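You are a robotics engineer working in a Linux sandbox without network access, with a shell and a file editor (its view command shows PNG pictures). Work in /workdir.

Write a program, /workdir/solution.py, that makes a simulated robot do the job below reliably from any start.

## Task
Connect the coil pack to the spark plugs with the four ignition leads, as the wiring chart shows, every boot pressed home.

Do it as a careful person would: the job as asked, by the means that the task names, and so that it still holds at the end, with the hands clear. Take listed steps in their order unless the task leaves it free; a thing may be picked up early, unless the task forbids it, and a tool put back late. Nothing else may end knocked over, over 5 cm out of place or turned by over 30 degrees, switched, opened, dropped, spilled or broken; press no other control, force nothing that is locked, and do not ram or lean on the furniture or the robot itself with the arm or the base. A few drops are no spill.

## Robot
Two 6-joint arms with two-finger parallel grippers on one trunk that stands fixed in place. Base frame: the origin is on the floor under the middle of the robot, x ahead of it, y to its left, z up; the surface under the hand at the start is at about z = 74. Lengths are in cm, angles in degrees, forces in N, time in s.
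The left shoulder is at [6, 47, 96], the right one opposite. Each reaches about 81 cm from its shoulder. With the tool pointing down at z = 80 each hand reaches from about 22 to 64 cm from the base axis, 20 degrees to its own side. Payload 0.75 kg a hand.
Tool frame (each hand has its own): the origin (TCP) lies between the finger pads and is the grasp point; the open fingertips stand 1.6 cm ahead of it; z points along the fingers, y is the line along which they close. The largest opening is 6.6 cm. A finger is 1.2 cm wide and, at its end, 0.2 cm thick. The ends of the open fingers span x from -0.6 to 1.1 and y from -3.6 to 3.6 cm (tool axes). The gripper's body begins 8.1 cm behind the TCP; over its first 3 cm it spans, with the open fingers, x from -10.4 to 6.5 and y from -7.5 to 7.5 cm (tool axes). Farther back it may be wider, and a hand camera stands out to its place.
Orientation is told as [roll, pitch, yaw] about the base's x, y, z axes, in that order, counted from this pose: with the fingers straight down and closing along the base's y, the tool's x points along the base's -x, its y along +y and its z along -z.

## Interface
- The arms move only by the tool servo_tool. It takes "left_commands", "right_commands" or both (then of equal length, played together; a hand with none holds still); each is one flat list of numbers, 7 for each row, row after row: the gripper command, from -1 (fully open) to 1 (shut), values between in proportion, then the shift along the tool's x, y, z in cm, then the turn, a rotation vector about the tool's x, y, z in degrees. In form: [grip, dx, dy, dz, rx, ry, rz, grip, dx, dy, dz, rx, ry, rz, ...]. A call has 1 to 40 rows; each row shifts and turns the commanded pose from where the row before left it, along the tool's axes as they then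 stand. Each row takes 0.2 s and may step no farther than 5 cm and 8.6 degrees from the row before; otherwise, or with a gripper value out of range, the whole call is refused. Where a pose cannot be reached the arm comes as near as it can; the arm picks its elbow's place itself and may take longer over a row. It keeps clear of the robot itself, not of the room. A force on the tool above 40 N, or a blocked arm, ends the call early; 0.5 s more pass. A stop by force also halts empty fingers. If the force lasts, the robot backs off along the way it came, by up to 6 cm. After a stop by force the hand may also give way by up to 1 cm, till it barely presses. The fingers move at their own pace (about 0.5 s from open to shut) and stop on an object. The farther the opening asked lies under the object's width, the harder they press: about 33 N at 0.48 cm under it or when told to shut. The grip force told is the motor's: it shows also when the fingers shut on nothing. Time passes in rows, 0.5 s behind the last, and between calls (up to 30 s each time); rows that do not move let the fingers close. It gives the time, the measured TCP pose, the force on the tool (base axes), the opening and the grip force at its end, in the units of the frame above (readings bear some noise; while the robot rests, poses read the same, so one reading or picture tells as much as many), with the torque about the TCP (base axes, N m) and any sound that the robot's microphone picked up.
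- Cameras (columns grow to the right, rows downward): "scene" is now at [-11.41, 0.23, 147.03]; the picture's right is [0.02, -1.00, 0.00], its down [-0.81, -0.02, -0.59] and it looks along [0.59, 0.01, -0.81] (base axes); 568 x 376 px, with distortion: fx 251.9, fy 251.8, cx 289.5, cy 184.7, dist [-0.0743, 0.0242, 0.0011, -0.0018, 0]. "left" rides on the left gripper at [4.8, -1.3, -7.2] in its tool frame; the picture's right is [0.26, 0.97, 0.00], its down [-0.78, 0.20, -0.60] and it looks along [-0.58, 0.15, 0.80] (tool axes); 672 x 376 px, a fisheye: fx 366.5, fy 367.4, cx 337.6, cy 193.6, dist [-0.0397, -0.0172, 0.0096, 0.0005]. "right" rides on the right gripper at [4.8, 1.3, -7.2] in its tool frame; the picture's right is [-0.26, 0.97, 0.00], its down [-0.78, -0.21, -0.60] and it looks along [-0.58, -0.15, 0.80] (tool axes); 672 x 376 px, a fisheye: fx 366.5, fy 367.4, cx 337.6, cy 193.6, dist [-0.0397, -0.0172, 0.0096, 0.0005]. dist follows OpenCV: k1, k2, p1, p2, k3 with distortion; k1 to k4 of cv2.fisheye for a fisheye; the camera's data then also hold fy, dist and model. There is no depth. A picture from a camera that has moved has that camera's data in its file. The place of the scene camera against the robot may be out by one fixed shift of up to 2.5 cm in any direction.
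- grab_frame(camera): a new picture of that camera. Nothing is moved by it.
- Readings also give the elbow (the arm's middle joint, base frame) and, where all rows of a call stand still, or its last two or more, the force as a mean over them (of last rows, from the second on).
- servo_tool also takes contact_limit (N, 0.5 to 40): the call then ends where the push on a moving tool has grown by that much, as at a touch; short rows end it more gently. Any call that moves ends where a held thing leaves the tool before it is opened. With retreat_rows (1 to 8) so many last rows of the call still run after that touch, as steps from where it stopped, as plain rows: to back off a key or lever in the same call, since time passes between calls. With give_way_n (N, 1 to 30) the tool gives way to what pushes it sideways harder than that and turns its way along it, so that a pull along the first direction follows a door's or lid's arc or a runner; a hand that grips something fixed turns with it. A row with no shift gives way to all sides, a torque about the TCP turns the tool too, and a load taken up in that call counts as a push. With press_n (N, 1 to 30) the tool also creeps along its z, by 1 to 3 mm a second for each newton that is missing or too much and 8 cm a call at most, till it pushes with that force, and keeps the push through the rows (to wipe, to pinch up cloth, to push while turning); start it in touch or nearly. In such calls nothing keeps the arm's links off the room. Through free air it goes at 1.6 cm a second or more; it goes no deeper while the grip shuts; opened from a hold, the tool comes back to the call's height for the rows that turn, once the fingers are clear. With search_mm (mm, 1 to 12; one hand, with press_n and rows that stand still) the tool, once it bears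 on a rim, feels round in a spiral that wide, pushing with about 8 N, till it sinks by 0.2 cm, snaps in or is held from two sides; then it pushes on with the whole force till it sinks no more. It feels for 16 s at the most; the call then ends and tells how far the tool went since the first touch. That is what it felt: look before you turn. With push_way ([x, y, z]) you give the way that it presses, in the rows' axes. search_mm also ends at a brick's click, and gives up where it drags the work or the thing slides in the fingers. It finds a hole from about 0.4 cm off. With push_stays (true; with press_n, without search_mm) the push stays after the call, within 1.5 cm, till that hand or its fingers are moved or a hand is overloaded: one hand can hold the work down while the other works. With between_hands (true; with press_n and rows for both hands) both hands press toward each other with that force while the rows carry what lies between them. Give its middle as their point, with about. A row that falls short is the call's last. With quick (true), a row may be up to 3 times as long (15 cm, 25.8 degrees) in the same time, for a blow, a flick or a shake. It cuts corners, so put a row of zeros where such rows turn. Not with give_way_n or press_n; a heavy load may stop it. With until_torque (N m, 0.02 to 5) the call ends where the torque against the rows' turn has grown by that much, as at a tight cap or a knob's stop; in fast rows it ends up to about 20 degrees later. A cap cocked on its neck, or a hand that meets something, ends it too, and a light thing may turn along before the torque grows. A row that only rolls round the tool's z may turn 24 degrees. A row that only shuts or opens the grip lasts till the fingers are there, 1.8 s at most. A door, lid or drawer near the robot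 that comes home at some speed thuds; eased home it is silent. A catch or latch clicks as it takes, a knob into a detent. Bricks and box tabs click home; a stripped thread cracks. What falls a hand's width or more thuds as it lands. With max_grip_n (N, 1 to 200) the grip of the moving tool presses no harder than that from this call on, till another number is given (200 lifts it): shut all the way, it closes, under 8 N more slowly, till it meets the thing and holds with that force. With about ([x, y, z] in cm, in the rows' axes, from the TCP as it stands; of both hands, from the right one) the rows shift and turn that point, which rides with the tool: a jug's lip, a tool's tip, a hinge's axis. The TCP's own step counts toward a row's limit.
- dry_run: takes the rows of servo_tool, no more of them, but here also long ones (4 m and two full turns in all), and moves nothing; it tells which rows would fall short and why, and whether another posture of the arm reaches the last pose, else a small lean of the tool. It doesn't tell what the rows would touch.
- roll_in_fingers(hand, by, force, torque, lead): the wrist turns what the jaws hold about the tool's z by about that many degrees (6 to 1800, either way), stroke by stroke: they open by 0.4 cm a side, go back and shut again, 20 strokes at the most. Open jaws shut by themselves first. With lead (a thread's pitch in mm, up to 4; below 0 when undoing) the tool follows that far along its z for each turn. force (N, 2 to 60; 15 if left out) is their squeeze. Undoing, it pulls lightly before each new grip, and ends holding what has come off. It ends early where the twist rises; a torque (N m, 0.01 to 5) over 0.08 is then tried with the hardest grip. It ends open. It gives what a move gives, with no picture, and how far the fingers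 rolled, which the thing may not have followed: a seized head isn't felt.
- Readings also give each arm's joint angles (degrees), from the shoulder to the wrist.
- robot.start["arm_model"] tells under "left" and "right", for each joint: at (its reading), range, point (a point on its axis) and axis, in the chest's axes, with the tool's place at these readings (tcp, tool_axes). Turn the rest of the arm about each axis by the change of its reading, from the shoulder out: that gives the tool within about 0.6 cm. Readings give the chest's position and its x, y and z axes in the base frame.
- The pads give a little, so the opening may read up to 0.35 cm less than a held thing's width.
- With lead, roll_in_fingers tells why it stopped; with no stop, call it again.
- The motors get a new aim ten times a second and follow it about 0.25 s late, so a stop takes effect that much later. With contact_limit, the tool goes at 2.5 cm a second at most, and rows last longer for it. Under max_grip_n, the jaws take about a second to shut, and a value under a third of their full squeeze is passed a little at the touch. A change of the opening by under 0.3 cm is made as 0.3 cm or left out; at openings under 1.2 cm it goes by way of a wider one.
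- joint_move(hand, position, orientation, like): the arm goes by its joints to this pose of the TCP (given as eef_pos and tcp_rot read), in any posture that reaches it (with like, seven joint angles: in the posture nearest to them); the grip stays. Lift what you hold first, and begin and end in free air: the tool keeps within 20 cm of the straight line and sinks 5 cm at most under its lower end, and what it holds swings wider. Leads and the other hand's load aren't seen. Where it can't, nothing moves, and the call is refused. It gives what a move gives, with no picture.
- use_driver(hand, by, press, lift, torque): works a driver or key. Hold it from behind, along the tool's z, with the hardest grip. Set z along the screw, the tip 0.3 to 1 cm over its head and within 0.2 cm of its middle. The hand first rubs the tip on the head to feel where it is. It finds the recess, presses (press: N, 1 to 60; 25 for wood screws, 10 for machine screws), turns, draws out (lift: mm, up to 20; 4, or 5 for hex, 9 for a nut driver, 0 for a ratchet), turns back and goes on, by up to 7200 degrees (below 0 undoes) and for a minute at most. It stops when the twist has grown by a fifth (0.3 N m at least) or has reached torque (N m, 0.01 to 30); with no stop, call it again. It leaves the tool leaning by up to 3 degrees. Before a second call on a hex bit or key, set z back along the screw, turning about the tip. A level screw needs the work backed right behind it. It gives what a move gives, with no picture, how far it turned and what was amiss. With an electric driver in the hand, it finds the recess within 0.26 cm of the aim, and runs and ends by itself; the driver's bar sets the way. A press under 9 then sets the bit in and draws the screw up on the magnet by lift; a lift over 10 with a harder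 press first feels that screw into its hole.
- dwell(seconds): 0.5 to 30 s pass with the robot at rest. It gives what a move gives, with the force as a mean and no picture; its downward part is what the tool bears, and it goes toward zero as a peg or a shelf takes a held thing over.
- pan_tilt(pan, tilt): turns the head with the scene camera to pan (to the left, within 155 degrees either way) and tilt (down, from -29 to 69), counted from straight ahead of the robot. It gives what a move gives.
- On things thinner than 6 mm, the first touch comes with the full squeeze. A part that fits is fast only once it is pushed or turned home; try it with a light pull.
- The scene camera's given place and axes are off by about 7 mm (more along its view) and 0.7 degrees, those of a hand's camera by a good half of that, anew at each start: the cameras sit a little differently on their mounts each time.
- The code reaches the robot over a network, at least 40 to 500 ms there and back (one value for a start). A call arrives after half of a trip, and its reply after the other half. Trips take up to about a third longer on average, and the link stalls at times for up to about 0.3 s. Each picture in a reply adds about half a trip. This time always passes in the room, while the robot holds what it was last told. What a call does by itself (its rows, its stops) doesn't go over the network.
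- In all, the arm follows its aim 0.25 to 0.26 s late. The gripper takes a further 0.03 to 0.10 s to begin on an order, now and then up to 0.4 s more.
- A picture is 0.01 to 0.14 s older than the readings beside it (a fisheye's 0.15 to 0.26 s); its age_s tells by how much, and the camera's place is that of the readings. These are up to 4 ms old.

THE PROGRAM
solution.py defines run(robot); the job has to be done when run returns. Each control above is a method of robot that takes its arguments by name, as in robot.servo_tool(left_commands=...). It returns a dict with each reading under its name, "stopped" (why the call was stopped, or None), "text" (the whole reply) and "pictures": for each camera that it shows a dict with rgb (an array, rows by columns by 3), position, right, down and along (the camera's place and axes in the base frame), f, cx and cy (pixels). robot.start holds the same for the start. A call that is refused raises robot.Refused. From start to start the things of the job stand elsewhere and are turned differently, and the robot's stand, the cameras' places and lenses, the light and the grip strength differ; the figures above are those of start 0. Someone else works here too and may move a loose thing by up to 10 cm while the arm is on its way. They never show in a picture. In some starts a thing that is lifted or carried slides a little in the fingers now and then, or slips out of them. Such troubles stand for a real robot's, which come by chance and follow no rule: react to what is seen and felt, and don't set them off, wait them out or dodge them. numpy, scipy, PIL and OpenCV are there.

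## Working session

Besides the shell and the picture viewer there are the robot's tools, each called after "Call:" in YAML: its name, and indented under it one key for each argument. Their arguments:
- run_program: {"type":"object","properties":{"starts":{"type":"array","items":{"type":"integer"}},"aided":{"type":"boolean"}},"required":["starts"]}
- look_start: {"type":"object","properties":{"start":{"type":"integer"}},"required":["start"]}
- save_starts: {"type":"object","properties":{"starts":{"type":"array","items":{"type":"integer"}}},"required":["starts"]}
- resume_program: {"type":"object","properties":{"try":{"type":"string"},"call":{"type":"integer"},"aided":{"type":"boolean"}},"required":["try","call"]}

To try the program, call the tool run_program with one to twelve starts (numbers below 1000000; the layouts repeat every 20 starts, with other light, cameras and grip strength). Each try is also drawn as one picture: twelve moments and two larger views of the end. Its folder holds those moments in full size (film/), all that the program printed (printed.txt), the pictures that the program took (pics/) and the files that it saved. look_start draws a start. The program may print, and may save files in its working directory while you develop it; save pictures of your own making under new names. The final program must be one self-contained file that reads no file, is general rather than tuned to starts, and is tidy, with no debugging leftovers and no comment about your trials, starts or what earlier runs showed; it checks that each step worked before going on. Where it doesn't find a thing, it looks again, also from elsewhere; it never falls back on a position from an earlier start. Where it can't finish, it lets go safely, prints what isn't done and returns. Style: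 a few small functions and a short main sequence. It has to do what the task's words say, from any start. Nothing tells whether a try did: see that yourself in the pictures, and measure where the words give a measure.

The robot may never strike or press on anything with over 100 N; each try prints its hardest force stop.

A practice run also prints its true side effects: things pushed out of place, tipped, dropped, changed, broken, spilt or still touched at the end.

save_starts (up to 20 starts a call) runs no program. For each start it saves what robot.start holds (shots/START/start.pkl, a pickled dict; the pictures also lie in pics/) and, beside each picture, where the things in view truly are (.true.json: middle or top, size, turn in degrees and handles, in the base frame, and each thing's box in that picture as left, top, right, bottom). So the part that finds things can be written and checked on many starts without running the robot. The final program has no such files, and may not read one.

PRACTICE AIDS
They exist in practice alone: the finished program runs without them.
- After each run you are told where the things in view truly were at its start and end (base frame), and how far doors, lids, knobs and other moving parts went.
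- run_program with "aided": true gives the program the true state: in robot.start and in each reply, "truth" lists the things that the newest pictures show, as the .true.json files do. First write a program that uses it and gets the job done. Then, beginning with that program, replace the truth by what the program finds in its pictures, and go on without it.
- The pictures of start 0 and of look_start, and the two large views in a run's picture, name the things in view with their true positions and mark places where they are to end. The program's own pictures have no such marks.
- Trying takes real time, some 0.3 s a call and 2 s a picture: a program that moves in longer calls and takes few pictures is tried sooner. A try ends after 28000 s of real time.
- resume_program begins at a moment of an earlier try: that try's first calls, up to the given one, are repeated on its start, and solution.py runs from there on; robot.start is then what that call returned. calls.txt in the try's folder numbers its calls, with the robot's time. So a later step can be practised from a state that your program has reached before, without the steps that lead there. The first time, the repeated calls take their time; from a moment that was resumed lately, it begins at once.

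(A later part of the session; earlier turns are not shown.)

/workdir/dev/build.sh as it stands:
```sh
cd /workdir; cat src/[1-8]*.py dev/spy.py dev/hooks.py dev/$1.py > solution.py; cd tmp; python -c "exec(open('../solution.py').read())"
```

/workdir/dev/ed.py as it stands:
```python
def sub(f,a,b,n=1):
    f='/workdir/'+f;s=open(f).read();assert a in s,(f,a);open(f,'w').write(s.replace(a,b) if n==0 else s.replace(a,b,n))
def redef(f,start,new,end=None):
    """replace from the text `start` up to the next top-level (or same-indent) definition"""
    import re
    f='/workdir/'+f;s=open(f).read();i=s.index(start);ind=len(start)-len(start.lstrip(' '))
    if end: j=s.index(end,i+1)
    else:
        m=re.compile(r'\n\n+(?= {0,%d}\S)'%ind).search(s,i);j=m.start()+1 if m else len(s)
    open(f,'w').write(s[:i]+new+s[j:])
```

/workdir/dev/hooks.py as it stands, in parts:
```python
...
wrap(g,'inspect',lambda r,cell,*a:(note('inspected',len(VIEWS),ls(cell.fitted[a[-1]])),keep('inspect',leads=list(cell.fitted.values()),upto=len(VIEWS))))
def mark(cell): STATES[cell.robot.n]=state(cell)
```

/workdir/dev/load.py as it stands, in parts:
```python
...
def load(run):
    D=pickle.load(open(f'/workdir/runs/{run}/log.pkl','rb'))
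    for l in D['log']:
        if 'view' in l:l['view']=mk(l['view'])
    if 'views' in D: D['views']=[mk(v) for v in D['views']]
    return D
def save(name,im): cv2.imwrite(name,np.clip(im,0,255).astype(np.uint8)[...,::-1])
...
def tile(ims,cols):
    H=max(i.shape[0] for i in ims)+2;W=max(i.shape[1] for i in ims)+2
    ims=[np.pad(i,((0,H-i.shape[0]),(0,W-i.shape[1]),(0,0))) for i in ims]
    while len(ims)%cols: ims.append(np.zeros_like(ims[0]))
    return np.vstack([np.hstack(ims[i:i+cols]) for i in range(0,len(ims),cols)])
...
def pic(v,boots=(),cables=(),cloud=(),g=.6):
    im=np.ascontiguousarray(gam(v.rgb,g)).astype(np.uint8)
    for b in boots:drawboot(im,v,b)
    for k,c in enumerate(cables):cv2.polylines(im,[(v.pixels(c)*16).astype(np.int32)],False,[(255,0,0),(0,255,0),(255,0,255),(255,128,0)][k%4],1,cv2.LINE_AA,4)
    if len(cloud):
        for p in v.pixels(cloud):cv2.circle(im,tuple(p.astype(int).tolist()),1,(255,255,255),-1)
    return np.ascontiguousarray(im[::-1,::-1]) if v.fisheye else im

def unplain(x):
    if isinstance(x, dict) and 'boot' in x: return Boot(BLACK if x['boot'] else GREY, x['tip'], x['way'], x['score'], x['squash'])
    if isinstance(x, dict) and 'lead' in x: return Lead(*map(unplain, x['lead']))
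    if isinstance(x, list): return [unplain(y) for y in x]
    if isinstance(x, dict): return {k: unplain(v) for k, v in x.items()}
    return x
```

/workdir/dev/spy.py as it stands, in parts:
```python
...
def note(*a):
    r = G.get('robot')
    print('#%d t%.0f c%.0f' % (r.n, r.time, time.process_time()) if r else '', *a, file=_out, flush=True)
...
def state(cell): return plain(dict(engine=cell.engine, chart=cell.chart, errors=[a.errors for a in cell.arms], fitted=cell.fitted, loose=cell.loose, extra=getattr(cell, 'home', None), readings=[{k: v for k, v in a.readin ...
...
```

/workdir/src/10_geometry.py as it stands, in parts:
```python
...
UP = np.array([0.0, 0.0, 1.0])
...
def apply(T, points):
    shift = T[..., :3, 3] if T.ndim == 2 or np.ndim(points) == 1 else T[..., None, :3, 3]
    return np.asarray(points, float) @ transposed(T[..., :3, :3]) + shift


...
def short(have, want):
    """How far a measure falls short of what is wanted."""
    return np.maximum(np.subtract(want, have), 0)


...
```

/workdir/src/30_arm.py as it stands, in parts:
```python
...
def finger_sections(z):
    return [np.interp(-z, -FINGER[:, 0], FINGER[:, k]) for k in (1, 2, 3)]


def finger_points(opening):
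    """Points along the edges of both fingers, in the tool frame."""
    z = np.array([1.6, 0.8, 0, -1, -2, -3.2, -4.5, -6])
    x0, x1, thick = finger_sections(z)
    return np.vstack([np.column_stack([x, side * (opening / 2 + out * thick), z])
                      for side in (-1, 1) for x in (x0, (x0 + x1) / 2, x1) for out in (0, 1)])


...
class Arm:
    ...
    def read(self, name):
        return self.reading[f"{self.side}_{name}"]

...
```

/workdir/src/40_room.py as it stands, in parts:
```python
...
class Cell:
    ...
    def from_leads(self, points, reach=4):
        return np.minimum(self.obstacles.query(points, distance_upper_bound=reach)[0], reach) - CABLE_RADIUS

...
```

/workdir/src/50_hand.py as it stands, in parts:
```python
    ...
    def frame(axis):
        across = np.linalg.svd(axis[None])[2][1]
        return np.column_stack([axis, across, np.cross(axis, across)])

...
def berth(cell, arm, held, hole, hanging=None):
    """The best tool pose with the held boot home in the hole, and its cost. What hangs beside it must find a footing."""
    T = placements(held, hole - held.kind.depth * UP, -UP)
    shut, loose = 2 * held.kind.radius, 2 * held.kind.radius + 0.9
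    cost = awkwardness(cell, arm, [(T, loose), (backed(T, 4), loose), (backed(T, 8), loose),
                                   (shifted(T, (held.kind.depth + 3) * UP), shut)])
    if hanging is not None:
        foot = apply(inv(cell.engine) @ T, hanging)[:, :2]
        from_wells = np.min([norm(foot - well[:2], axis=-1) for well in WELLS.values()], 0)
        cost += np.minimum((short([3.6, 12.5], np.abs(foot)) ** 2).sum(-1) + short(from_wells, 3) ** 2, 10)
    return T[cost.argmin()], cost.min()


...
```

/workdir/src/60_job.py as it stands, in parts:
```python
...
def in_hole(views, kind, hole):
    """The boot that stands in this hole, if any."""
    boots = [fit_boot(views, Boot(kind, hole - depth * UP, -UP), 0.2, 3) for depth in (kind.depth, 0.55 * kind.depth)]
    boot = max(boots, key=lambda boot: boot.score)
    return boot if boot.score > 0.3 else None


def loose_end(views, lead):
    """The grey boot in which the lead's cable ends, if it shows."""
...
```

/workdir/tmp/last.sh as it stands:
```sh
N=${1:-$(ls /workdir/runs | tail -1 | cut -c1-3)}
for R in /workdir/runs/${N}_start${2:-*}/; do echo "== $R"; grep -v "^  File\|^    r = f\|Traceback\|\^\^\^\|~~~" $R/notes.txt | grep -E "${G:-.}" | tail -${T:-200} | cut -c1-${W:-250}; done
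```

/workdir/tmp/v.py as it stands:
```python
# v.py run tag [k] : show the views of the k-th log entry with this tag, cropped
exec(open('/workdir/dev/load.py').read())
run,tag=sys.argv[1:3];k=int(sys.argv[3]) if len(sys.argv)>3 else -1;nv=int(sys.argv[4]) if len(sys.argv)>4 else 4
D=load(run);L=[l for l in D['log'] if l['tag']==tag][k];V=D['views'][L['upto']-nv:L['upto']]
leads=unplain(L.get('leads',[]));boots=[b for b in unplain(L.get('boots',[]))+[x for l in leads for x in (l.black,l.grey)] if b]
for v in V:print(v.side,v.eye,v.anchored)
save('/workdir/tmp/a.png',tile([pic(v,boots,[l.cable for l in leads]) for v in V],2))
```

Call:
run_program:
  starts: [8,1,2]
  aided: true

```text
start 8: the program ran to its end; ended at 614 s after 285 calls; force stops 0; side effects: none; picture: runs/022_start8/film.png
truly, at the start (base frame, cm): blue ignition lead middle [39.5, 50.8, 74.6]; long black boot middle [27.2, 45.0, 75.3], turned -55.0 degrees; short grey boot middle [31.5, 42.2, 74.8], turned -55.0 degrees; blue ignition lead middle [47.3, 26.5, 74.6]; long black boot middle [34.5, 30.8, 75.3], turned -98.0 degrees; short grey boot middle [35.5, 25.7, 74.8], turned -99.0 degrees; blue ignition lead middle [41.9, -21.4, 74.6]; long black boot middle [28.7, -18.1, 75.3], turned -94.0 degrees; short grey boot middle [30.3, -23.0, 74.8], turned -94.0 degrees; blue ignition lead middle [36.3, -40.0, 74.6]; long black boot middle [25.7, -31.5, 75.3], turned -119.0 degrees; short grey boot middle [25.1, -36.6, 74.8], turned -119.0 degrees; wiring chart middle [69.7, 9.9, 87.3], turned -91.0 degrees
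truly, at the end (base frame, cm): blue ignition lead middle [39.5, 50.8, 74.6]; long black boot middle [27.2, 45.0, 75.3], turned -55.0 degrees; short grey boot middle [31.5, 42.2, 74.8], turned -55.0 degrees; blue ignition lead middle [48.1, 7.1, 94.2]; long black boot middle [48.0, 8.5, 80.2], turned -112.0 degrees; short grey boot middle [47.7, 5.2, 83.5], turned -111.0 degrees; blue ignition lead middle [41.4, 2.6, 92.4]; long black boot middle [48.0, 1.5, 80.2], turned -66.0 degrees; short grey boot middle [35.5, 3.2, 80.8], turned -134.0 degrees; blue ignition lead middle [36.3, -40.0, 74.6]; long black boot middle [25.7, -31.5, 75.3], turned -119.0 degrees; short grey boot middle [25.1, -36.6, 74.8], turned -119.0 degrees; wiring chart middle [69.7, 9.9, 87.3], turned -91.0 degrees

start 1: the program ran to its end; ended at 596 s after 334 calls; force stops 0; side effects: none; picture: runs/022_start1/film.png
truly, at the start (base frame, cm): blue ignition lead middle [58.3, 25.9, 74.6]; long black boot middle [45.0, 28.3, 75.3], turned -90.0 degrees; short grey boot middle [46.9, 23.5, 74.8], turned -90.0 degrees; blue ignition lead middle [44.1, 14.8, 74.6]; long black boot middle [31.7, 18.7, 75.3], turned -107.0 degrees; short grey boot middle [32.1, 13.5, 74.8], turned -107.0 degrees; blue ignition lead middle [43.9, -30.1, 74.6]; long black boot middle [30.3, -29.4, 75.3], turned -83.0 degrees; short grey boot middle [32.8, -33.9, 74.8], turned -83.0 degrees; blue ignition lead middle [53.0, -42.6, 74.6]; long black boot middle [40.1, -38.3, 75.3], turned -99.0 degrees; short grey boot middle [41.3, -43.3, 74.8], turned -99.0 degrees
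truly, at the end (base frame, cm): blue ignition lead middle [52.7, -2.9, 94.2]; long black boot middle [53.0, -1.5, 80.2], turned -119.0 degrees; short grey boot middle [52.9, -4.9, 83.5], turned -115.0 degrees; blue ignition lead middle [44.1, 14.8, 74.6]; long black boot middle [31.7, 18.7, 75.3], turned -107.0 degrees; short grey boot middle [32.1, 13.5, 74.8], turned -107.0 degrees; blue ignition lead middle [43.9, -30.1, 74.6]; long black boot middle [30.3, -29.4, 75.3], turned -83.0 degrees; short grey boot middle [32.8, -33.9, 74.8], turned -83.0 degrees; blue ignition lead middle [46.4, -7.5, 92.4]; long black boot middle [53.0, -8.5, 80.2], turned -76.0 degrees; short grey boot middle [40.5, -6.8, 80.8], turned -137.0 degrees; wiring chart middle [75.9, -15.5, 87.3], turned -99.0 degrees

start 2: the program ran to its end; ended at 515 s after 273 calls; force stops 0; side effects: none; picture: runs/022_start2/film.png
truly, at the start (base frame, cm): blue ignition lead middle [52.0, 30.6, 74.6]; long black boot middle [38.6, 28.5, 75.3], turned -71.0 degrees; short grey boot middle [41.9, 24.6, 74.8], turned -71.0 degrees; blue ignition lead middle [46.2, 11.1, 74.5]; long black boot middle [34.6, 17.4, 75.3], turned -114.0 degrees; short grey boot middle [34.3, 12.2, 74.8], turned -115.0 degrees; blue ignition lead middle [46.2, -32.1, 74.6]; long black boot middle [32.8, -34.1, 75.3], turned -71.0 degrees; short grey boot middle [36.2, -37.9, 74.8], turned -72.0 degrees; blue ignition lead middle [51.5, -46.2, 74.6]; long black boot middle [38.0, -46.6, 75.3], turned -78.0 degrees; short grey boot middle [40.8, -50.9, 74.8], turned -79.0 degrees; wiring chart middle [70.5, -7.5, 87.3], turned -81.0 degrees
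truly, at the end (base frame, cm): blue ignition lead middle [52.0, 30.6, 74.6]; long black boot middle [38.6, 28.5, 75.3], turned -71.0 degrees; short grey boot middle [41.9, 24.6, 74.8], turned -71.0 degrees; blue ignition lead middle [48.4, -6.5, 93.8]; long black boot middle [48.0, -6.5, 80.2], turned -115.0 degrees; short grey boot middle [48.6, -9.2, 83.5], turned -106.0 degrees; blue ignition lead middle [46.2, -31.9, 74.6]; long black boot middle [32.8, -34.1, 75.3], turned -71.0 degrees; short grey boot middle [36.2, -37.9, 74.9], turned -71.0 degrees; blue ignition lead middle [41.5, -12.9, 92.7]; long black boot middle [48.0, -13.5, 80.2], turned -117.0 degrees; short grey boot middle [35.5, -11.8, 80.9], turned -168.0 degrees; wiring chart middle [70.5, -7.5, 87.3], turned -81.0 degrees
```

```bash
cd /workdir; W=200 sh tmp/last.sh | awk '/^==/{s=0;print} /in_hole/{s=1} s'
```

```text
== /workdir/runs/022_start1/
#161 t296 c28  in_hole [ 0.09  0.02 -4.76] [ 0.02  0.01 -1.  ] 0.37
#161 t296 c28  in_hole None
#167 t305 c32 inspected 24 [black [52.99 -8.62 76.74] [ 0.02  0.01 -1.  ] s0.37 ->  grey [ 54.68 -12.29  81.51] [ 0.02  0.03 -1.  ] s0.52 n37 top102]
#169 t316 c32  plan left inf 
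#169 t316 c32  plan right 0.0 head 62 pitch 35 q[  26.   37.   95.   92.   29. -115.] [0.8 0.  0.6] 0.7
#172 t322 c33  again 25 [-0.02  0.01 -0.13] [-0.01 -0.02 -0.  ] 0.90
#182 t332 c33  took [ 0.02  0.04 -0.1 ] w 1.03 33.3
#185 t347 c33  carried head -0 pitch 37 q[ 65.  33.  98. -71.  50. 116.] [ 0.08 -0.33  2.15] w 1.03
#193 t360 c35  measured 28 [0, 1, 1] [ 0.12 -0.1  -0.06] [ 0.    0.02 -0.  ] 0.61 at [-0.04 -0.45  2.09] [-0.01  0.01 -1.  ] true [ 0.04 -0.36  2.14] [-0.02  0.03 -1.  ]
#207 t373 c35  entered False [ 0.06 -0.01 -0.34] [ 0.01 -0.01 -1.  ] [-3.3, -2.7, 9.5] true [ 0.14  0.24 -0.16] [-0.02  0.03 -1.  ]
#217 t385 c36  measured 31 [0, 1, 1] [-0.18  0.1  -0.11] [ 0.01  0.   -0.02] 0.58 at [-0.09 -0.22  0.89] [-0.02 -0.02 -1.  ] true [-0.08 -0.03  0.94] [-0.04  0.04 -1.  ]
#232 t399 c37  entered True [ 0.03  0.05 -0.82] [ 0.    0.01 -1.  ] [-0.9, -0.3, 10.2] true [ 0.07  0.12 -0.86] [-0.01  0.01 -1.  ]
#234 t405 c37    call servo_tool {'press_n': 20, 'give_way_n': 1} {'heard': 'snap'} 
#234 t405 c37  pressed True [ 0.12  0.1  -1.36] [ 0.03  0.02 -1.  ] [-5.6, -5.7, 21.3] true [ 0.07  0.12 -1.36] [-0.01  0.01 -1.  ]
#249 t425 c40  in_hole [ 0.08 -0.03 -4.72] [ 0.02 -0.01 -1.  ] 0.48
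#249 t425 c40  in_hole [-0.01  0.   -1.38] [-0.01  0.04 -1.  ] 0.50
#249 t425 c41 inspected 35 [black [52.99 -8.67 76.78] [ 0.02 -0.01 -1.  ] s0.48 ->  grey [40.4  -6.89 78.78] [-0.01  0.04 -1.  ] s0.50 n37 top100]
#269 t474 c54 survey 41 [black [41.56 28.19 75.18] [-1.    0.01 -0.  ] s1.01 ->  grey [44.9  23.4  74.69] [-1.    0.02 -0.02] s0.77 n37 top75]False [black [28.39 19.61 75.27] [-0.95  0.3   0.  ] s0.89
#269 t474 c54  plan left 1.6 head 180 pitch 68 q[21. 52. 68.  8. 80. 18.] [0.93 0.   0.37] 0.7
#269 t474 c54  plan left 1.8 head -180 pitch 60 q[37. 46. 84. 18. 76.  8.] [0.88 0.   0.47] 1.2
#272 t488 c55  again 42 [-0.04  0.02 -0.16] [0.   0.   0.01] 1.03
#277 t493 c55  took [-0.03  0.02 -0.08] w 1.63 32.7
#279 t501 c55  carried head 20 pitch 23 q[ 56.  42.  76. -75.  68. 111.] [-0.35  0.14  2.45] w 1.63
#280 t504 c55  carried head -25 pitch 23 q[  54.   43.   79. -103.   27.  117.] [-0.52  0.02  1.88] w 1.63
#288 t514 c56  measured 45 [0, 0, 0] [-0.01  0.02  0.07] [-0.   -0.02  0.01] 0.70 at [-0.45  0.01  1.86] [-0.01 -0.01 -1.  ] true [-0.44  0.2   1.9 ] [-0.03  0.02 -1.  ]
#303 t528 c56  entered True [ 0.21 -0.15 -1.9 ] [ 0.02 -0.01 -1.  ] [-3.9, 4.1, 7.6] true [ 0.06  0.1  -1.8 ] [-0.03  0.02 -1.  ]
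#308 t543 c56    call servo_tool {'press_n': 30, 'give_way_n': 1} {'heard': 'snap'} 
#308 t543 c56  pressed True [ 0.7 -0.5 -5. ] [ 0.11 -0.09 -0.99] [-4.0, 9.7, 36.3] true [ 0.07  0.14 -4.8 ] [-0.  0. -1.]
#323 t568 c58  in_hole [ 0.2   0.05 -4.65] [ 0.03  0.01 -1.  ] 0.32
#323 t568 c59  in_hole None
#329 t579 c63 inspected 51 [black [53.13 -1.59 76.85] [ 0.03  0.01 -1.  ] s0.32 ->  grey [53.1  -4.91 81.57] [ 0.18  0.07 -0.98] s0.54 n37 top102]
#331 t589 c63  plan left 4.9 head -16 pitch 28 q[ 58.  57.  59. -76.  37.  87.] [0.8 0.  0.6] 0.7
#331 t589 c63  plan right 0.3 head 86 pitch 33 q[  29.   48.   74.   73.   48. -119.] [0.8 0.  0.6] 0.7
#334 t596 c64  again 52 None
    fit_grey(cell,well,wiring[well]);inspect(cell,wiring,well);mark(cell)
    take(cell, grasp, lead.grey)
    raise Trouble(f"the {kind.name} boot is no longer where it was")
<run_path>.Trouble: the short grey boot is no longer where it was
== /workdir/runs/022_start2/
#130 t251 c26  in_hole [ 0.09  0.02 -4.71] [ 0.02  0.01 -1.  ] 0.43
#130 t251 c27  in_hole None
#136 t263 c31 inspected 18 [black [ 48.22 -13.04  76.79] [ 0.02  0.01 -1.  ] s0.43 ->  grey [ 47.18 -16.55  81.49] [ 0.06  0.05 -1.  ] s0.55 n37 top102]
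#138 t273 c31  plan left 10.8 head -45 pitch 22 q[ 61.  62.  51. -92.  15.  94.] [0.93 0.   0.37] 1.2
#138 t273 c31  plan right 0.0 head 52 pitch 33 q[  29.   25.  121.  134.   28. -152.] [0.8 0.  0.6] 0.7
#141 t281 c31  again 19 [ 0.02  0.04 -0.05] [-0.02 -0.03 -0.  ] 0.88
#151 t290 c31  took [-0.01 -0.02  0.02] w 1.06 30.3
#154 t308 c32  carried head -0 pitch 38 q[ 69.  24. 114. -75.  50. 126.] [-0.03 -0.19  2.46] w 1.06
#162 t318 c34  measured 22 [1, 1, 1] [ 0.07 -0.03  0.02] [ 0.01  0.   -0.01] 0.59 at [-0.06 -0.22  2.39] [-0.02  0.   -1.  ] true [-0.13 -0.49  2.44] [-0.    0.02 -1.  ]
#172 t328 c34  entered True [-0.01  0.03 -0.91] [ 0.01  0.   -1.  ] [-4.9, -6.6, 9.4] true [-0.12 -0.33 -0.76] [-0.  0. -1.]
#173 t332 c34    call servo_tool {'press_n': 14, 'give_way_n': 1} {'heard': 'snap'} 
#173 t332 c34  pressed True [ 0.1   0.05 -1.3 ] [ 0.03  0.01 -1.  ] [-1.8, -3.3, 13.7] true [-0.13 -0.29 -1.26] [-0.    0.02 -1.  ]
#188 t353 c38  in_hole [ 0.08  0.02 -4.69] [ 0.02  0.   -1.  ] 0.54
#188 t353 c39  in_hole [ 0.02 -0.13 -1.31] [-0.01 -0.03 -1.  ] 0.57
#188 t353 c39 inspected 26 [black [ 48.21 -13.04  76.81] [ 0.02  0.   -1.  ] s0.54 ->  grey [ 35.64 -11.6   78.85] [-0.01 -0.03 -1.  ] s0.57 n37 top100]
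#207 t389 c53 survey 32 [black [34.94 27.88 75.19] [-0.95 -0.32  0.01] s0.87 ->  grey [39.71 24.37 74.66] [-0.95 -0.32 -0.01] s0.73 n37 top75]False [black [31.16 19.16 75.13] [-0.92  0.4  -0.01] s0.77
#207 t389 c53  plan left 0.6 head -161 pitch 55 q[16. 47. 85. 20. 79. 25.] [0.82 0.   0.57] 0.7
#207 t389 c54  plan left 0.5 head 156 pitch 63 q[41. 52. 71.  8. 83. 14.] [0.88 0.   0.47] 0.7
#210 t405 c54  again 33 [ 0.   -0.04 -0.17] [0.   0.01 0.01] 1.07
#216 t411 c54  took [ 0.08 -0.09 -0.  ] w 1.64 29.9
#218 t420 c54  carried head 1 pitch 29 q[ 59.  33.  89. -77.  51. 109.] [-0.16  0.33  1.68] w 1.64
#219 t422 c54  carried head -24 pitch 29 q[ 60.  45.  72. -78.  32.  94.] [-0.14  0.43  1.38] w 1.64
#227 t433 c56  measured 36 [0, 0, 0] [ 0.13 -0.12  0.11] [ 0.   -0.01 -0.  ] 0.64 at [-0.15  0.29  1.2 ] [-0.02  0.02 -1.  ] true [-0.19 -0.18  1.3 ] [-0.03  0.01 -1.  ]
#242 t447 c56  entered True [-0.11 -0.11 -2.26] [ 0.    0.01 -1.  ] [-6.6, 8.5, 7.8] true [-0.08 -0.44 -2.2 ] [-0.  0. -1.]
#247 t462 c56    call servo_tool {'press_n': 30, 'give_way_n': 1} {'heard': 'snap'} 
#247 t462 c56  pressed True [ 0.52 -0.69 -4.94] [ 0.11 -0.09 -0.99] [-2.0, 5.1, 33.8] true [-0.08 -0.44 -4.8 ] [-0.  0. -1.]
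#262 t484 c58  in_hole [ 0.09  0.02 -4.74] [ 0.02 -0.   -1.  ] 0.47
#262 t484 c59  in_hole None
#268 t494 c62 inspected 42 [black [48.17 -6.04 76.76] [ 0.02 -0.   -1.  ] s0.47 ->  grey [49.11 -8.42 81.52] [ 0.19  0.16 -0.97] s0.41 n37 top101]
#270 t508 c62  plan left 6.4 head -76 pitch 45 q[ 47.  57.  50.  34.  37. -66.] [0.8 0.  0.6] 0.7
#270 t508 c63  plan right 1.2 head 72 pitch 31 q[  30.   35.  101.  100.   36. -138.] [0.73 0.   0.68] 0.7
#273 t515 c63  again 43 None
    fit_grey(cell,well,wiring[well]);inspect(cell,wiring,well);mark(cell)
    take(cell, grasp, lead.grey)
    raise Trouble(f"the {kind.name} boot is no longer where it was")
<run_path>.Trouble: the short grey boot is no longer where it was
== /workdir/runs/022_start8/
#133 t285 c23  in_hole [ 0.03 -0.06 -4.75] [ 0.01 -0.01 -1.  ] 0.39
#133 t285 c24  in_hole None
#139 t298 c28 inspected 18 [black [48.17  1.62 76.75] [ 0.01 -0.01 -1.  ] s0.39 ->  grey [50.66 -0.99 81.53] [ 0.02  0.08 -1.  ] s0.58 n37 top102]
#141 t309 c28  plan left 2.3 head -56 pitch 53 q[ 45.  46.  65.  12.  33. -24.] [0.64 0.   0.77] 0.7
#141 t309 c28  plan right 0.0 head 74 pitch 32 q[  36.   44.   82.   85.   32. -107.] [0.8 0.  0.6] 0.7
#144 t315 c28  again 19 [-0.1   0.06 -0.16] [-0.01 -0.03 -0.  ] 0.75
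#155 t329 c29  took [-0.03  0.11 -0.14] w 1.53 33.1
#158 t344 c29  carried head -1 pitch 37 q[ 75.  46.  73. -60.  62. 106.] [-0.02 -0.3   1.96] w 1.53
#166 t358 c30  measured 22 [0, 1, 1] [-0.01  0.   -0.09] [-0. -0.  0.] 0.72 at [-0.09 -0.29  2.01] [-0.   -0.01 -1.  ] true [-0.27 -0.32  2.04] [-0.02  0.03 -1.  ]
#180 t376 c31  entered True [ 0.07  0.09 -0.84] [ 0.01  0.   -1.  ] [-1.8, 1.6, 11.0] true [-0.12 -0.07 -0.76] [-0.  0. -1.]
#184 t389 c31    call servo_tool {'press_n': 28, 'give_way_n': 1} {'heard': 'snap'} 
#184 t389 c31  pressed True [ 0.25  0.18 -1.47] [ 0.05  0.04 -1.  ] [-3.5, -9.3, 32.9] true [-0.17 -0.02 -1.36] [-0.02  0.03 -1.  ]
#199 t411 c33  in_hole [ 0.07 -0.08 -4.71] [ 0.02 -0.01 -1.  ] 0.51
#199 t411 c34  in_hole [-0.03  0.05 -1.29] [-0.    0.04 -1.  ] 0.51
#199 t411 c35 inspected 26 [black [48.21  1.6  76.79] [ 0.02 -0.01 -1.  ] s0.51 ->  grey [35.59  3.32 78.87] [-0.    0.04 -1.  ] s0.51 n37 top100]
#218 t459 c47 survey 32 [black [30.86 31.43 75.24] [-0.99  0.13 -0.01] s0.93 ->  grey [33.4  26.23 74.65] [-0.99  0.16 -0.05] s0.57 n37 top75]False [black [24.05 43.16 75.23] [-0.81 -0.59 -0.01] s0.88
#218 t459 c47  plan left 0.0 head 172 pitch 55 q[23. 44. 90.  9. 79. 11.] [0.82 0.   0.57] 0.7
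#218 t459 c47  plan left 0.0 head -144 pitch 55 q[-12.  30. 124.  16.  59.  12.] [0.82 0.   0.57] 0.7
#221 t476 c48  again 33 [-0.09 -0.02 -0.09] [-0.   -0.    0.03] 1.03
#225 t482 c48  took [-0.18 -0.06 -0.07] w 1.58 32.4
#227 t492 c48  carried head 26 pitch 36 q[ 50.  24. 101. -65.  61. 112.] [-0.27  0.4   2.13] w 1.58
#228 t496 c49  carried head -19 pitch 36 q[ 51.  25. 103. -86.  25. 105.] [-0.37  0.68  1.93] w 1.6
#236 t513 c50  measured 36 [0, 1, 1] [ 0.04 -0.05 -0.09] [ 0.02  0.01 -0.02] 0.68 at [-0.46  0.65  1.96] [-0.04  0.03 -1.  ] true [-0.49  0.46  2.  ] [-0.03  0.01 -1.  ]
#256 t537 c50  entered True [ 0.07 -0.17 -1.93] [ 0.01 -0.   -1.  ] [-2.7, 0.1, 8.8] true [-0.13 -0.15 -1.9 ] [-0.02  0.01 -1.  ]
#259 t547 c50    call servo_tool {'press_n': 25, 'give_way_n': 1} {'heard': 'snap'} 
#259 t547 c50  pressed True [ 0.42 -0.36 -4.84] [ 0.06 -0.02 -1.  ] [-6.4, 5.3, 28.2] true [-0.07 -0.18 -4.8 ] [-0.  0. -1.]
#274 t577 c53  in_hole [ 0.14 -0.06 -4.74] [ 0.03 -0.01 -1.  ] 0.58
#274 t577 c54  in_hole None
#280 t591 c57 inspected 42 [black [48.21  8.62 76.76] [ 0.03 -0.01 -1.  ] s0.58 ->  grey [47.96  5.52 81.51] [ 0.1   0.09 -0.99] s0.71 n37 top102]
#282 t606 c58  plan left 0.8 head -102 pitch 37 q[  30.   47.   74.   63.   59. -112.] [0.87 0.   0.5 ] 0.7
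#282 t606 c58  plan right 0.3 head 86 pitch 31 q[  41.   51.   68.   75.   39. -105.] [0.8 0.  0.6] 0.7
#285 t613 c59  again 43 None
    fit_grey(cell,well,wiring[well]);inspect(cell,wiring,well);mark(cell)
    take(cell, grasp, lead.grey)
    raise Trouble(f"the {kind.name} boot is no longer where it was")
<run_path>.Trouble: the short grey boot is no longer where it was
```

```bash
cd /workdir; cat > tmp/c5.py <<'E'
exec(open('/workdir/dev/load.py').read())
ims=[]
for run in ('022_start8','022_start1','022_start2'):
    D=load(run)
    for L in [l for l in D['log'] if l['tag']=='again'][1::2]:
        ims.append(pic(D['views'][L['upto']-1],[b for b in unplain(L['boots']) if b]))
save('tmp/a.png',tile(ims,2))
E
OMP_NUM_THREADS=1 python tmp/c5.py
```

```text
(no output)
```

View /workdir/tmp/a.png

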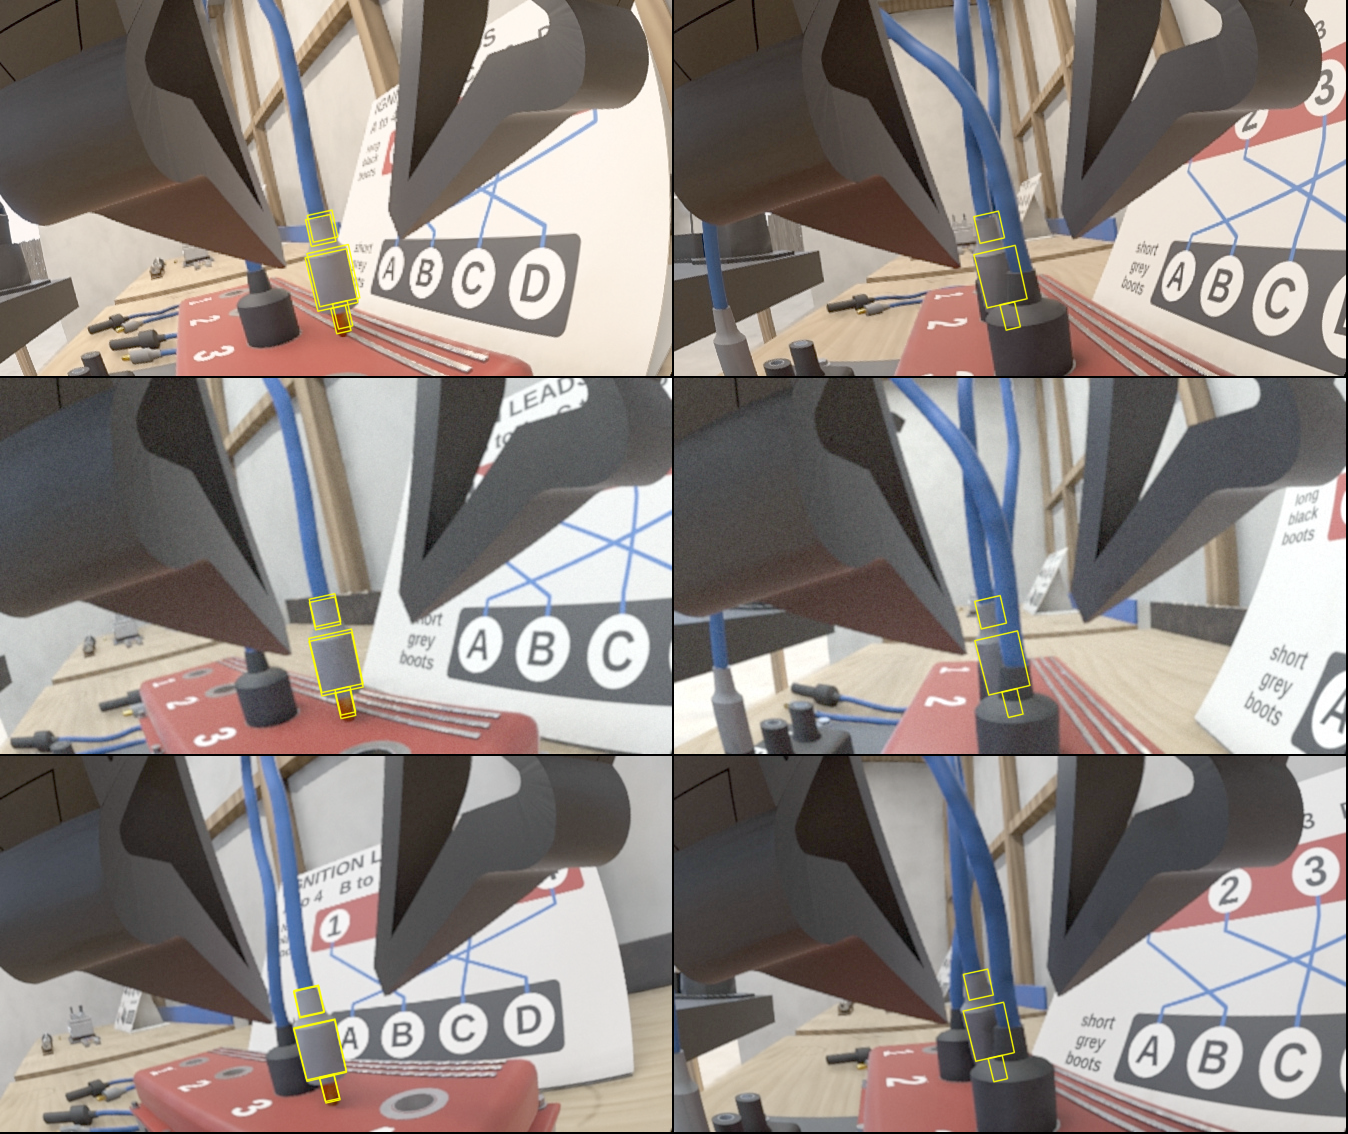

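```bash
cd /workdir; python - <<'E'
exec(open('dev/ed.py').read())
redef('src/30_arm.py','def finger_points','''def finger_points(opening):
    """Points along the edges of both fingers and midway between them, in the tool frame."""
    z = np.array([1.6, 0.8, 0, -1, -2, -3.2, -4.5, -6])
    x0, x1, thick = finger_sections(z)
    return np.vstack([np.column_stack([x, side * (opening / 2 + out * thick), z])
                      for side, out in ((-1, 1), (-1, 0), (0, 0), (1, 0), (1, 1)) for x in (x0, (x0 + x1) / 2, x1)])
''')
sub('src/50_hand.py','''        cost += np.minimum((short([3.6, 12.5], np.abs(foot)) ** 2).sum(-1) + short(from_wells, 3) ** 2, 10)
''','''        crowded = short(cell.from_leads(apply(T, hanging) + 4 * UP, 7), 5.5)
        cost += np.minimum((short([4, 12.5], np.abs(foot)) ** 2).sum(-1) + short(from_wells, 3) ** 2 + crowded ** 2, 10)
''')
sub('src/60_job.py','boot.score > 0.3 else None\n\n\ndef loose_end','boot.score > 0.25 else None\n\n\ndef loose_end')
sub('dev/hooks.py',"def mark(cell): STATES[cell.robot.n]=state(cell)","def mark(cell): STATES[cell.robot.n]=state(cell);note('MARK')")
E
sh dev/build.sh exp12
```

```text
(no output)
```

Call:
run_program:
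  starts: [8,1,2]
  aided: true

```text
start 8: the program ran to its end; ended at 846 s after 452 calls; force stops 0; side effects: ht coil is still touched; ht lead is still touched; picture: runs/023_start8/film.png
truly, at the start (base frame, cm): blue ignition lead middle [39.5, 50.8, 74.6]; long black boot middle [27.2, 45.0, 75.3], turned -55.0 degrees; short grey boot middle [31.5, 42.2, 74.8], turned -55.0 degrees; blue ignition lead middle [47.3, 26.5, 74.6]; long black boot middle [34.5, 30.8, 75.3], turned -98.0 degrees; short grey boot middle [35.5, 25.7, 74.8], turned -99.0 degrees; blue ignition lead middle [41.9, -21.4, 74.6]; long black boot middle [28.7, -18.1, 75.3], turned -94.0 degrees; short grey boot middle [30.3, -23.0, 74.8], turned -94.0 degrees; blue ignition lead middle [36.3, -40.0, 74.6]; long black boot middle [25.7, -31.5, 75.3], turned -119.0 degrees; short grey boot middle [25.1, -36.6, 74.8], turned -119.0 degrees; wiring chart middle [69.7, 9.9, 87.3], turned -91.0 degrees
truly, at the end (base frame, cm): blue ignition lead middle [39.5, 50.8, 74.6]; long black boot middle [27.2, 45.0, 75.3], turned -55.0 degrees; short grey boot middle [31.5, 42.2, 74.8], turned -55.0 degrees; blue ignition lead middle [43.1, 3.5, 94.2]; long black boot middle [48.0, 8.5, 80.2], turned -161.0 degrees; short grey boot middle [35.8, -0.5, 84.5], turned -128.0 degrees; blue ignition lead middle [42.1, -20.3, 74.6]; long black boot middle [28.7, -18.2, 75.3], turned -89.0 degrees; short grey boot middle [30.7, -23.2, 74.9], turned -87.0 degrees; blue ignition lead middle [40.1, -3.1, 88.1]; long black boot middle [48.0, 1.5, 80.2], turned -68.0 degrees; short grey boot middle [35.5, 3.2, 80.8], turned -137.0 degrees; wiring chart middle [69.7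, 9.9, 87.3], turned -91.0 degrees

start 1: the program ran to its end; ended at 528 s after 287 calls; force stops 0; side effects: ht lead is still touched; picture: runs/023_start1/film.png
truly, at the start (base frame, cm): blue ignition lead middle [58.3, 25.9, 74.6]; long black boot middle [45.0, 28.3, 75.3], turned -90.0 degrees; short grey boot middle [46.9, 23.5, 74.8], turned -90.0 degrees; blue ignition lead middle [44.1, 14.8, 74.6]; long black boot middle [31.7, 18.7, 75.3], turned -107.0 degrees; short grey boot middle [32.1, 13.5, 74.8], turned -107.0 degrees; blue ignition lead middle [43.9, -30.1, 74.6]; long black boot middle [30.3, -29.4, 75.3], turned -83.0 degrees; short grey boot middle [32.8, -33.9, 74.8], turned -83.0 degrees; blue ignition lead middle [53.0, -42.6, 74.6]; long black boot middle [40.1, -38.3, 75.3], turned -99.0 degrees; short grey boot middle [41.3, -43.3, 74.8], turned -99.0 degrees
truly, at the end (base frame, cm): blue ignition lead middle [53.2, -2.9, 94.2]; long black boot middle [53.0, -1.5, 80.2], turned -111.0 degrees; short grey boot middle [53.0, -5.2, 83.5], turned -114.0 degrees; blue ignition lead middle [44.1, 14.8, 74.6]; long black boot middle [31.7, 18.7, 75.3], turned -107.0 degrees; short grey boot middle [32.1, 13.5, 74.8], turned -107.0 degrees; blue ignition lead middle [43.9, -30.1, 74.6]; long black boot middle [30.3, -29.4, 75.3], turned -83.0 degrees; short grey boot middle [32.8, -33.9, 74.8], turned -83.0 degrees; blue ignition lead middle [47.9, -9.0, 91.6]; long black boot middle [53.0, -8.5, 80.2], turned -72.0 degrees; short grey boot middle [40.6, -6.8, 80.8], turned -143.0 degrees; wiring chart middle [75.9, -15.5, 87.3], turned -99.0 degrees

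start 2: the program ran to its end; ended at 533 s after 280 calls; force stops 0; side effects: none; picture: runs/023_start2/film.png
truly, at the start (base frame, cm): blue ignition lead middle [52.0, 30.6, 74.6]; long black boot middle [38.6, 28.5, 75.3], turned -71.0 degrees; short grey boot middle [41.9, 24.6, 74.8], turned -71.0 degrees; blue ignition lead middle [46.2, 11.1, 74.5]; long black boot middle [34.6, 17.4, 75.3], turned -114.0 degrees; short grey boot middle [34.3, 12.2, 74.8], turned -115.0 degrees; blue ignition lead middle [46.2, -32.1, 74.6]; long black boot middle [32.8, -34.1, 75.3], turned -71.0 degrees; short grey boot middle [36.2, -37.9, 74.8], turned -72.0 degrees; blue ignition lead middle [51.5, -46.2, 74.6]; long black boot middle [38.0, -46.6, 75.3], turned -78.0 degrees; short grey boot middle [40.8, -50.9, 74.8], turned -79.0 degrees; wiring chart middle [70.5, -7.5, 87.3], turned -81.0 degrees
truly, at the end (base frame, cm): blue ignition lead middle [52.0, 30.6, 74.6]; long black boot middle [38.6, 28.5, 75.3], turned -71.0 degrees; short grey boot middle [41.9, 24.6, 74.8], turned -71.0 degrees; blue ignition lead middle [48.6, -6.5, 93.8]; long black boot middle [48.0, -6.5, 80.2], turned -119.0 degrees; short grey boot middle [47.8, -9.4, 83.5], turned -115.0 degrees; blue ignition lead middle [46.1, -31.6, 74.6]; long black boot middle [32.8, -34.2, 75.3], turned -69.0 degrees; short grey boot middle [36.4, -38.1, 74.9], turned -68.0 degrees; blue ignition lead middle [41.3, -12.3, 92.5]; long black boot middle [48.0, -13.5, 80.2], turned -75.0 degrees; short grey boot middle [35.5, -11.8, 80.8], turned -162.0 degrees; wiring chart middle [70.5, -7.5, 87.3], turned -81.0 degrees
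```

```bash
cd /workdir; W=170 sh tmp/last.sh | awk '/^==/{s=0;print} /survey/{s++} s>1' | grep -v "MARK\|took\|snap\|survey"
```

```text
== /workdir/runs/023_start1/
#208 t400 c42  plan left 1.7 head 180 pitch 68 q[21. 52. 69.  8. 80. 18.] [0.93 0.   0.37] 0.7
#211 t412 c42  again 33 [-0.1  -0.05 -0.11] [0.   0.01 0.01] 1.02
#224 t431 c42  carried head 20 pitch 23 q[ 55.  42.  75. -75.  68. 111.] [-0.18  0.02  2.48] w 1.63
#225 t434 c42  carried head -25 pitch 22 q[  54.   43.   79. -103.   28.  117.] [-0.45 -0.14  2.01] w 1.63
#233 t444 c43  measured 36 [0, 1, 0] [ 0.06  0.19 -0.28] [-0. -0.  0.] 0.78 at [-0.56  0.14  2.05] [-0.  0. -1.] true [-0.55  0.3   2.  ] [-0.03  0.01 -1.  ]
#246 t456 c43  entered True [ 0.09  0.08 -2.15] [ 0.01 -0.   -1.  ] [-3.8, 5.3, 10.5] true [ 0.01  0.07 -1.9 ] [-0.02  0.01 -1.  ]
#249 t465 c43  pressed True [ 0.43 -0.09 -5.13] [ 0.07 -0.04 -1.  ] [-6.8, 8.7, 27.7] true [ 0.06  0.15 -4.8 ] [-0.  0. -1.]
#264 t489 c46  in_hole [ 0.07 -0.06 -4.61] [ 0.02 -0.02 -1.  ] 0.50
#264 t489 c46  in_hole None
#270 t500 c50 inspected 42 [black [53.01 -1.71 76.89] [ 0.02 -0.02 -1.  ] s0.50 ->  grey [53.11 -5.25 81.52] [ 0.17  0.04 -0.98] s0.50 n37 top102]
#272 t510 c50  plan left 5.9 head -20 pitch 22 q[ 58.  55.  66. -97.  35. 108.] [0.87 0.   0.5 ] 1.2
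#272 t510 c50  plan right 1.9 head -14 pitch 34 q[ 57.  53.  61. -63.  61. 108.] [0.73 0.   0.68] 0.7
#275 t517 c51  again 43 [ 0.12  0.01 -0.1 ] [-0.01  0.   -0.  ] 0.80
#286 t527 c51    call servo_tool {} {'stopped': 'stopped in row 1 (right hand): the arm was blocked (hand on something outside); the commanded pose is now the measured on
#287 t528 c51  line 1388, in g
    arm.settle(np.zeros(3), T[:3, 3], T[:3, :3], 0.13)
    self.correct(point, goal, R, within / 2)
    self.send([self.tool(np.where(moves, read + need + lead, ordered))])
    raise Trouble(f"the {self.side} arm was stopped ({stopped})")
<run_path>.Trouble: the right arm was stopped (stopped in row 1 (right hand): the arm was blocked (hand on something outside); the commanded pose is now the measured one)
== /workdir/runs/023_start2/
#209 t406 c47  plan left 1.1 head -161 pitch 62 q[17. 43. 91. 17. 71. 27.] [0.88 0.   0.47] 0.7
#209 t406 c47  plan left 0.7 head 156 pitch 62 q[41. 52. 70.  8. 84. 14.] [0.88 0.   0.47] 0.7
#212 t420 c48  again 33 [-0.05  0.03 -0.15] [0.   0.   0.01] 0.91
#226 t440 c48  carried head 1 pitch 29 q[ 59.  34.  89. -77.  51. 109.] [-0.14  0.28  1.63] w 1.66
#227 t442 c48  carried head -24 pitch 29 q[ 61.  45.  72. -78.  32.  94.] [-0.12  0.4   1.33] w 1.66
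#235 t454 c49  measured 36 [0, 1, 1] [-0.04  0.01  0.05] [ 0.   -0.01 -0.01] 0.63 at [-0.05  0.33  1.36] [-0.02  0.02 -1.  ] true [-0.2  -0.18  1.4 ] [-0.03  0.02 -1.  ]
#249 t467 c50  entered True [-0.03 -0.09 -2.14] [ 0.01  0.   -1.  ] [-6.4, 9.5, 9.1] true [-0.15 -0.41 -2.1 ] [-0.02  0.01 -1.  ]
#254 t482 c50  pressed True [ 0.78 -0.8  -4.93] [ 0.12 -0.11 -0.99] [-2.5, 5.9, 35.8] true [-0.09 -0.44 -4.8 ] [-0.  0. -1.]
#269 t506 c52  in_hole [ 0.13 -0.11 -4.75] [ 0.02 -0.02 -1.  ] 0.55
#269 t506 c53  in_hole None
#275 t516 c56 inspected 42 [black [48.22 -6.17 76.75] [ 0.02 -0.02 -1.  ] s0.55 ->  grey [48.18 -8.75 81.57] [ 0.14  0.11 -0.98] s0.40 n37 top101]
#277 t526 c57  plan left 8.9 head -18 pitch 32 q[ 64.  58.  54. -66.  42.  77.] [0.8 0.  0.6] 1.2
#277 t526 c57  plan right 1.6 head 81 pitch 30 q[  28.   37.   98.   91.   45. -134.] [0.8 0.  0.6] 0.7
#280 t533 c57  again 43 None
    fit_grey(cell,well,wiring[well]);inspect(cell,wiring,well);mark(cell)
    take(cell, grasp, lead.grey)
    raise Trouble(f"the {kind.name} boot is no longer where it was")
<run_path>.Trouble: the short grey boot is no longer where it was
== /workdir/runs/023_start8/
#213 t458 c44  plan left 0.0 head -144 pitch 55 q[-12.  30. 123.  16.  60.  12.] [0.82 0.   0.57] 0.7
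#213 t458 c44  plan left 0.0 head 172 pitch 55 q[23. 44. 90.  9. 79. 11.] [0.82 0.   0.57] 0.7
#216 t472 c45  again 33 [-0.08 -0.03 -0.12] [-0.   -0.01  0.04] 1.01
#224 t490 c45  carried head 26 pitch 35 q[ 50.  24. 101. -65.  61. 112.] [-0.21  0.31  2.05] w 1.6
#226 t504 c45  carried head -70 pitch 36 q[  32.   28.  100.   81.   30. -104.] [0.02 0.42 1.29] w 1.6
#234 t518 c47  measured 36 [0, 1, 1] [ 0.17 -0.07 -0.06] [-0.   -0.01  0.  ] 0.70 at [-0.1   0.54  1.2 ] [-0.02  0.01 -1.  ] true [-0.1   0.55  1.2 ] [-0.01  0.03 -1.  ]
#249 t536 c47  entered True [-0.1  -0.15 -1.97] [-0.   -0.01 -1.  ] [-5.9, 3.2, 9.8] true [-0.08 -0.11 -2.  ] [-0.01  0.02 -1.  ]
#253 t549 c47  pressed True [ 0.38 -0.57 -4.86] [ 0.07 -0.08 -0.99] [-6.3, 2.9, 31.8] true [-0.06 -0.17 -4.8 ] [-0.  0. -1.]
#268 t579 c50  in_hole [-0.03 -0.04 -4.73] [-0.   -0.01 -1.  ] 0.46
#268 t579 c51  in_hole None
#274 t596 c54 inspected 42 [black [48.03  8.62 76.77] [-0.   -0.01 -1.  ] s0.46 ->  grey [44.91  6.47 81.48] [ 0.06 -0.01 -1.  ] s0.69 n37 top102]
#276 t607 c54  plan left 0.3 head -30 pitch 27 q[  54.   32.  111. -137.   32.  152.] [0.87 0.   0.5 ] 0.7
#276 t607 c55  plan right 2.5 head 87 pitch 31 q[  43.   49.   72.   79.   37. -107.] [0.87 0.   0.5 ] 0.7
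#279 t615 c55  again 43 [ 0.07 -0.1  -0.05] [-0.04  0.01 -0.  ] 0.88
#287 t632 c56  carried head 4 pitch 30 q[ 76.  45.  79. -69.  67. 117.] [-0.07 -0.31  3.01] w 0.99
#295 t647 c58  measured 46 [0, 1, 1] [ 0.    0.06 -0.1 ] [-0.   -0.02  0.  ] 0.57 at [-0.17 -0.25  3.06] [ 0.02 -0.03 -1.  ] true [-0.19  3.59 -1.36] [-0.03  0.02 -1.  ]
#314 t670 c58  entered False [-0.06 -0.14  1.56] [ 0.01  0.   -1.  ] [-1.5, 3.9, 8.1] true [-0.17  3.57 -1.36] [-0.01  0.01 -1.  ]
#324 t686 c60  measured 49 [0, 0, 1] [ 0.01  0.05 -0.05] [ 0.    0.02 -0.  ] 0.46 at [-0.14 -0.03  2.84] [ 0.    0.02 -1.  ] true [-0.19  3.59 -1.36] [-0.03  0.02 -1.  ]
#348 t714 c60  entered False [ 0.06 -0.15  1.26] [ 0.   -0.01 -1.  ] [-1.3, 1.1, 10.0] true [-0.07 -0.23  1.24] [-0.01  0.01 -1.  ]
#358 t732 c63  measured 52 [0, 1, 1] [-0.2  -0.17 -0.02] [-0.   -0.02 -0.  ] 0.60 at [ 0.06 -0.2   2.61] [ 0.01 -0.01 -1.  ] true [-0.19  3.59 -1.36] [-0.03  0.02 -1.  ]
#382 t760 c63  entered False [ 0.06 -0.22  1.36] [ 0.   -0.01 -1.  ] [-1.6, 7.2, 9.7] true [-0.17 -0.13  1.14] [-0.01  0.01 -1.  ]
#392 t774 c65  measured 55 [0, 1, 1] [0.14 0.12 0.01] [-0.01 -0.02  0.01] 0.55 at [-0.04  0.02  2.41] [ 0.01 -0.02 -1.  ] true [-0.16  3.57 -1.36] [-0.01  0.01 -1.  ]
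#416 t802 c65  entered False [ 0.11 -0.22  1.23] [ 0.01 -0.02 -1.  ] [0.9, -1.3, 8.7] true [-0.09 -0.21  1.24] [-0.03  0.02 -1.  ]
#426 t815 c67  measured 58 [0, 0, 1] [ 0.21  0.09 -0.09] [-0.  0.  0.] 0.54 at [-0.12  0.22  2.14] [ 0.  0. -1.] true [-0.16  3.57 -1.36] [-0.01  0.01 -1.  ]
#450 t843 c67  entered False [ 0.03 -0.03  0.92] [ 0.  0. -1.] [-0.8, 3.1, 9.5] true [-0.02 -0.19  1.04] [-0.04  0.03 -1.  ]
    fit_grey(cell,well,wiring[well]);inspect(cell,wiring,well);mark(cell)
    plug_in(cell, arm, grasp.held, hole)
    raise Trouble(f"the {held.kind.name} boot does not go into its hole")
<run_path>.Trouble: the short grey boot does not go into its hole
```

```bash
cd /workdir; cat > tmp/ends.py <<'E'
import sys,cv2,numpy as np
ims=[cv2.imread(f'/workdir/runs/{r}/film.png')[600:] for r in sys.argv[1:]]
cv2.imwrite('/workdir/tmp/a.png',np.vstack(ims))
E
python tmp/ends.py 023_start8 023_start1; cp tmp/a.png tmp/b.png; OMP_NUM_THREADS=1 python tmp/v.py 023_start8 measure -1 3
```

```text
left [26.34 -2.8  85.09] False
right [ 47.23 -15.98  90.15] False
right [48.94 -9.   99.27] True
```

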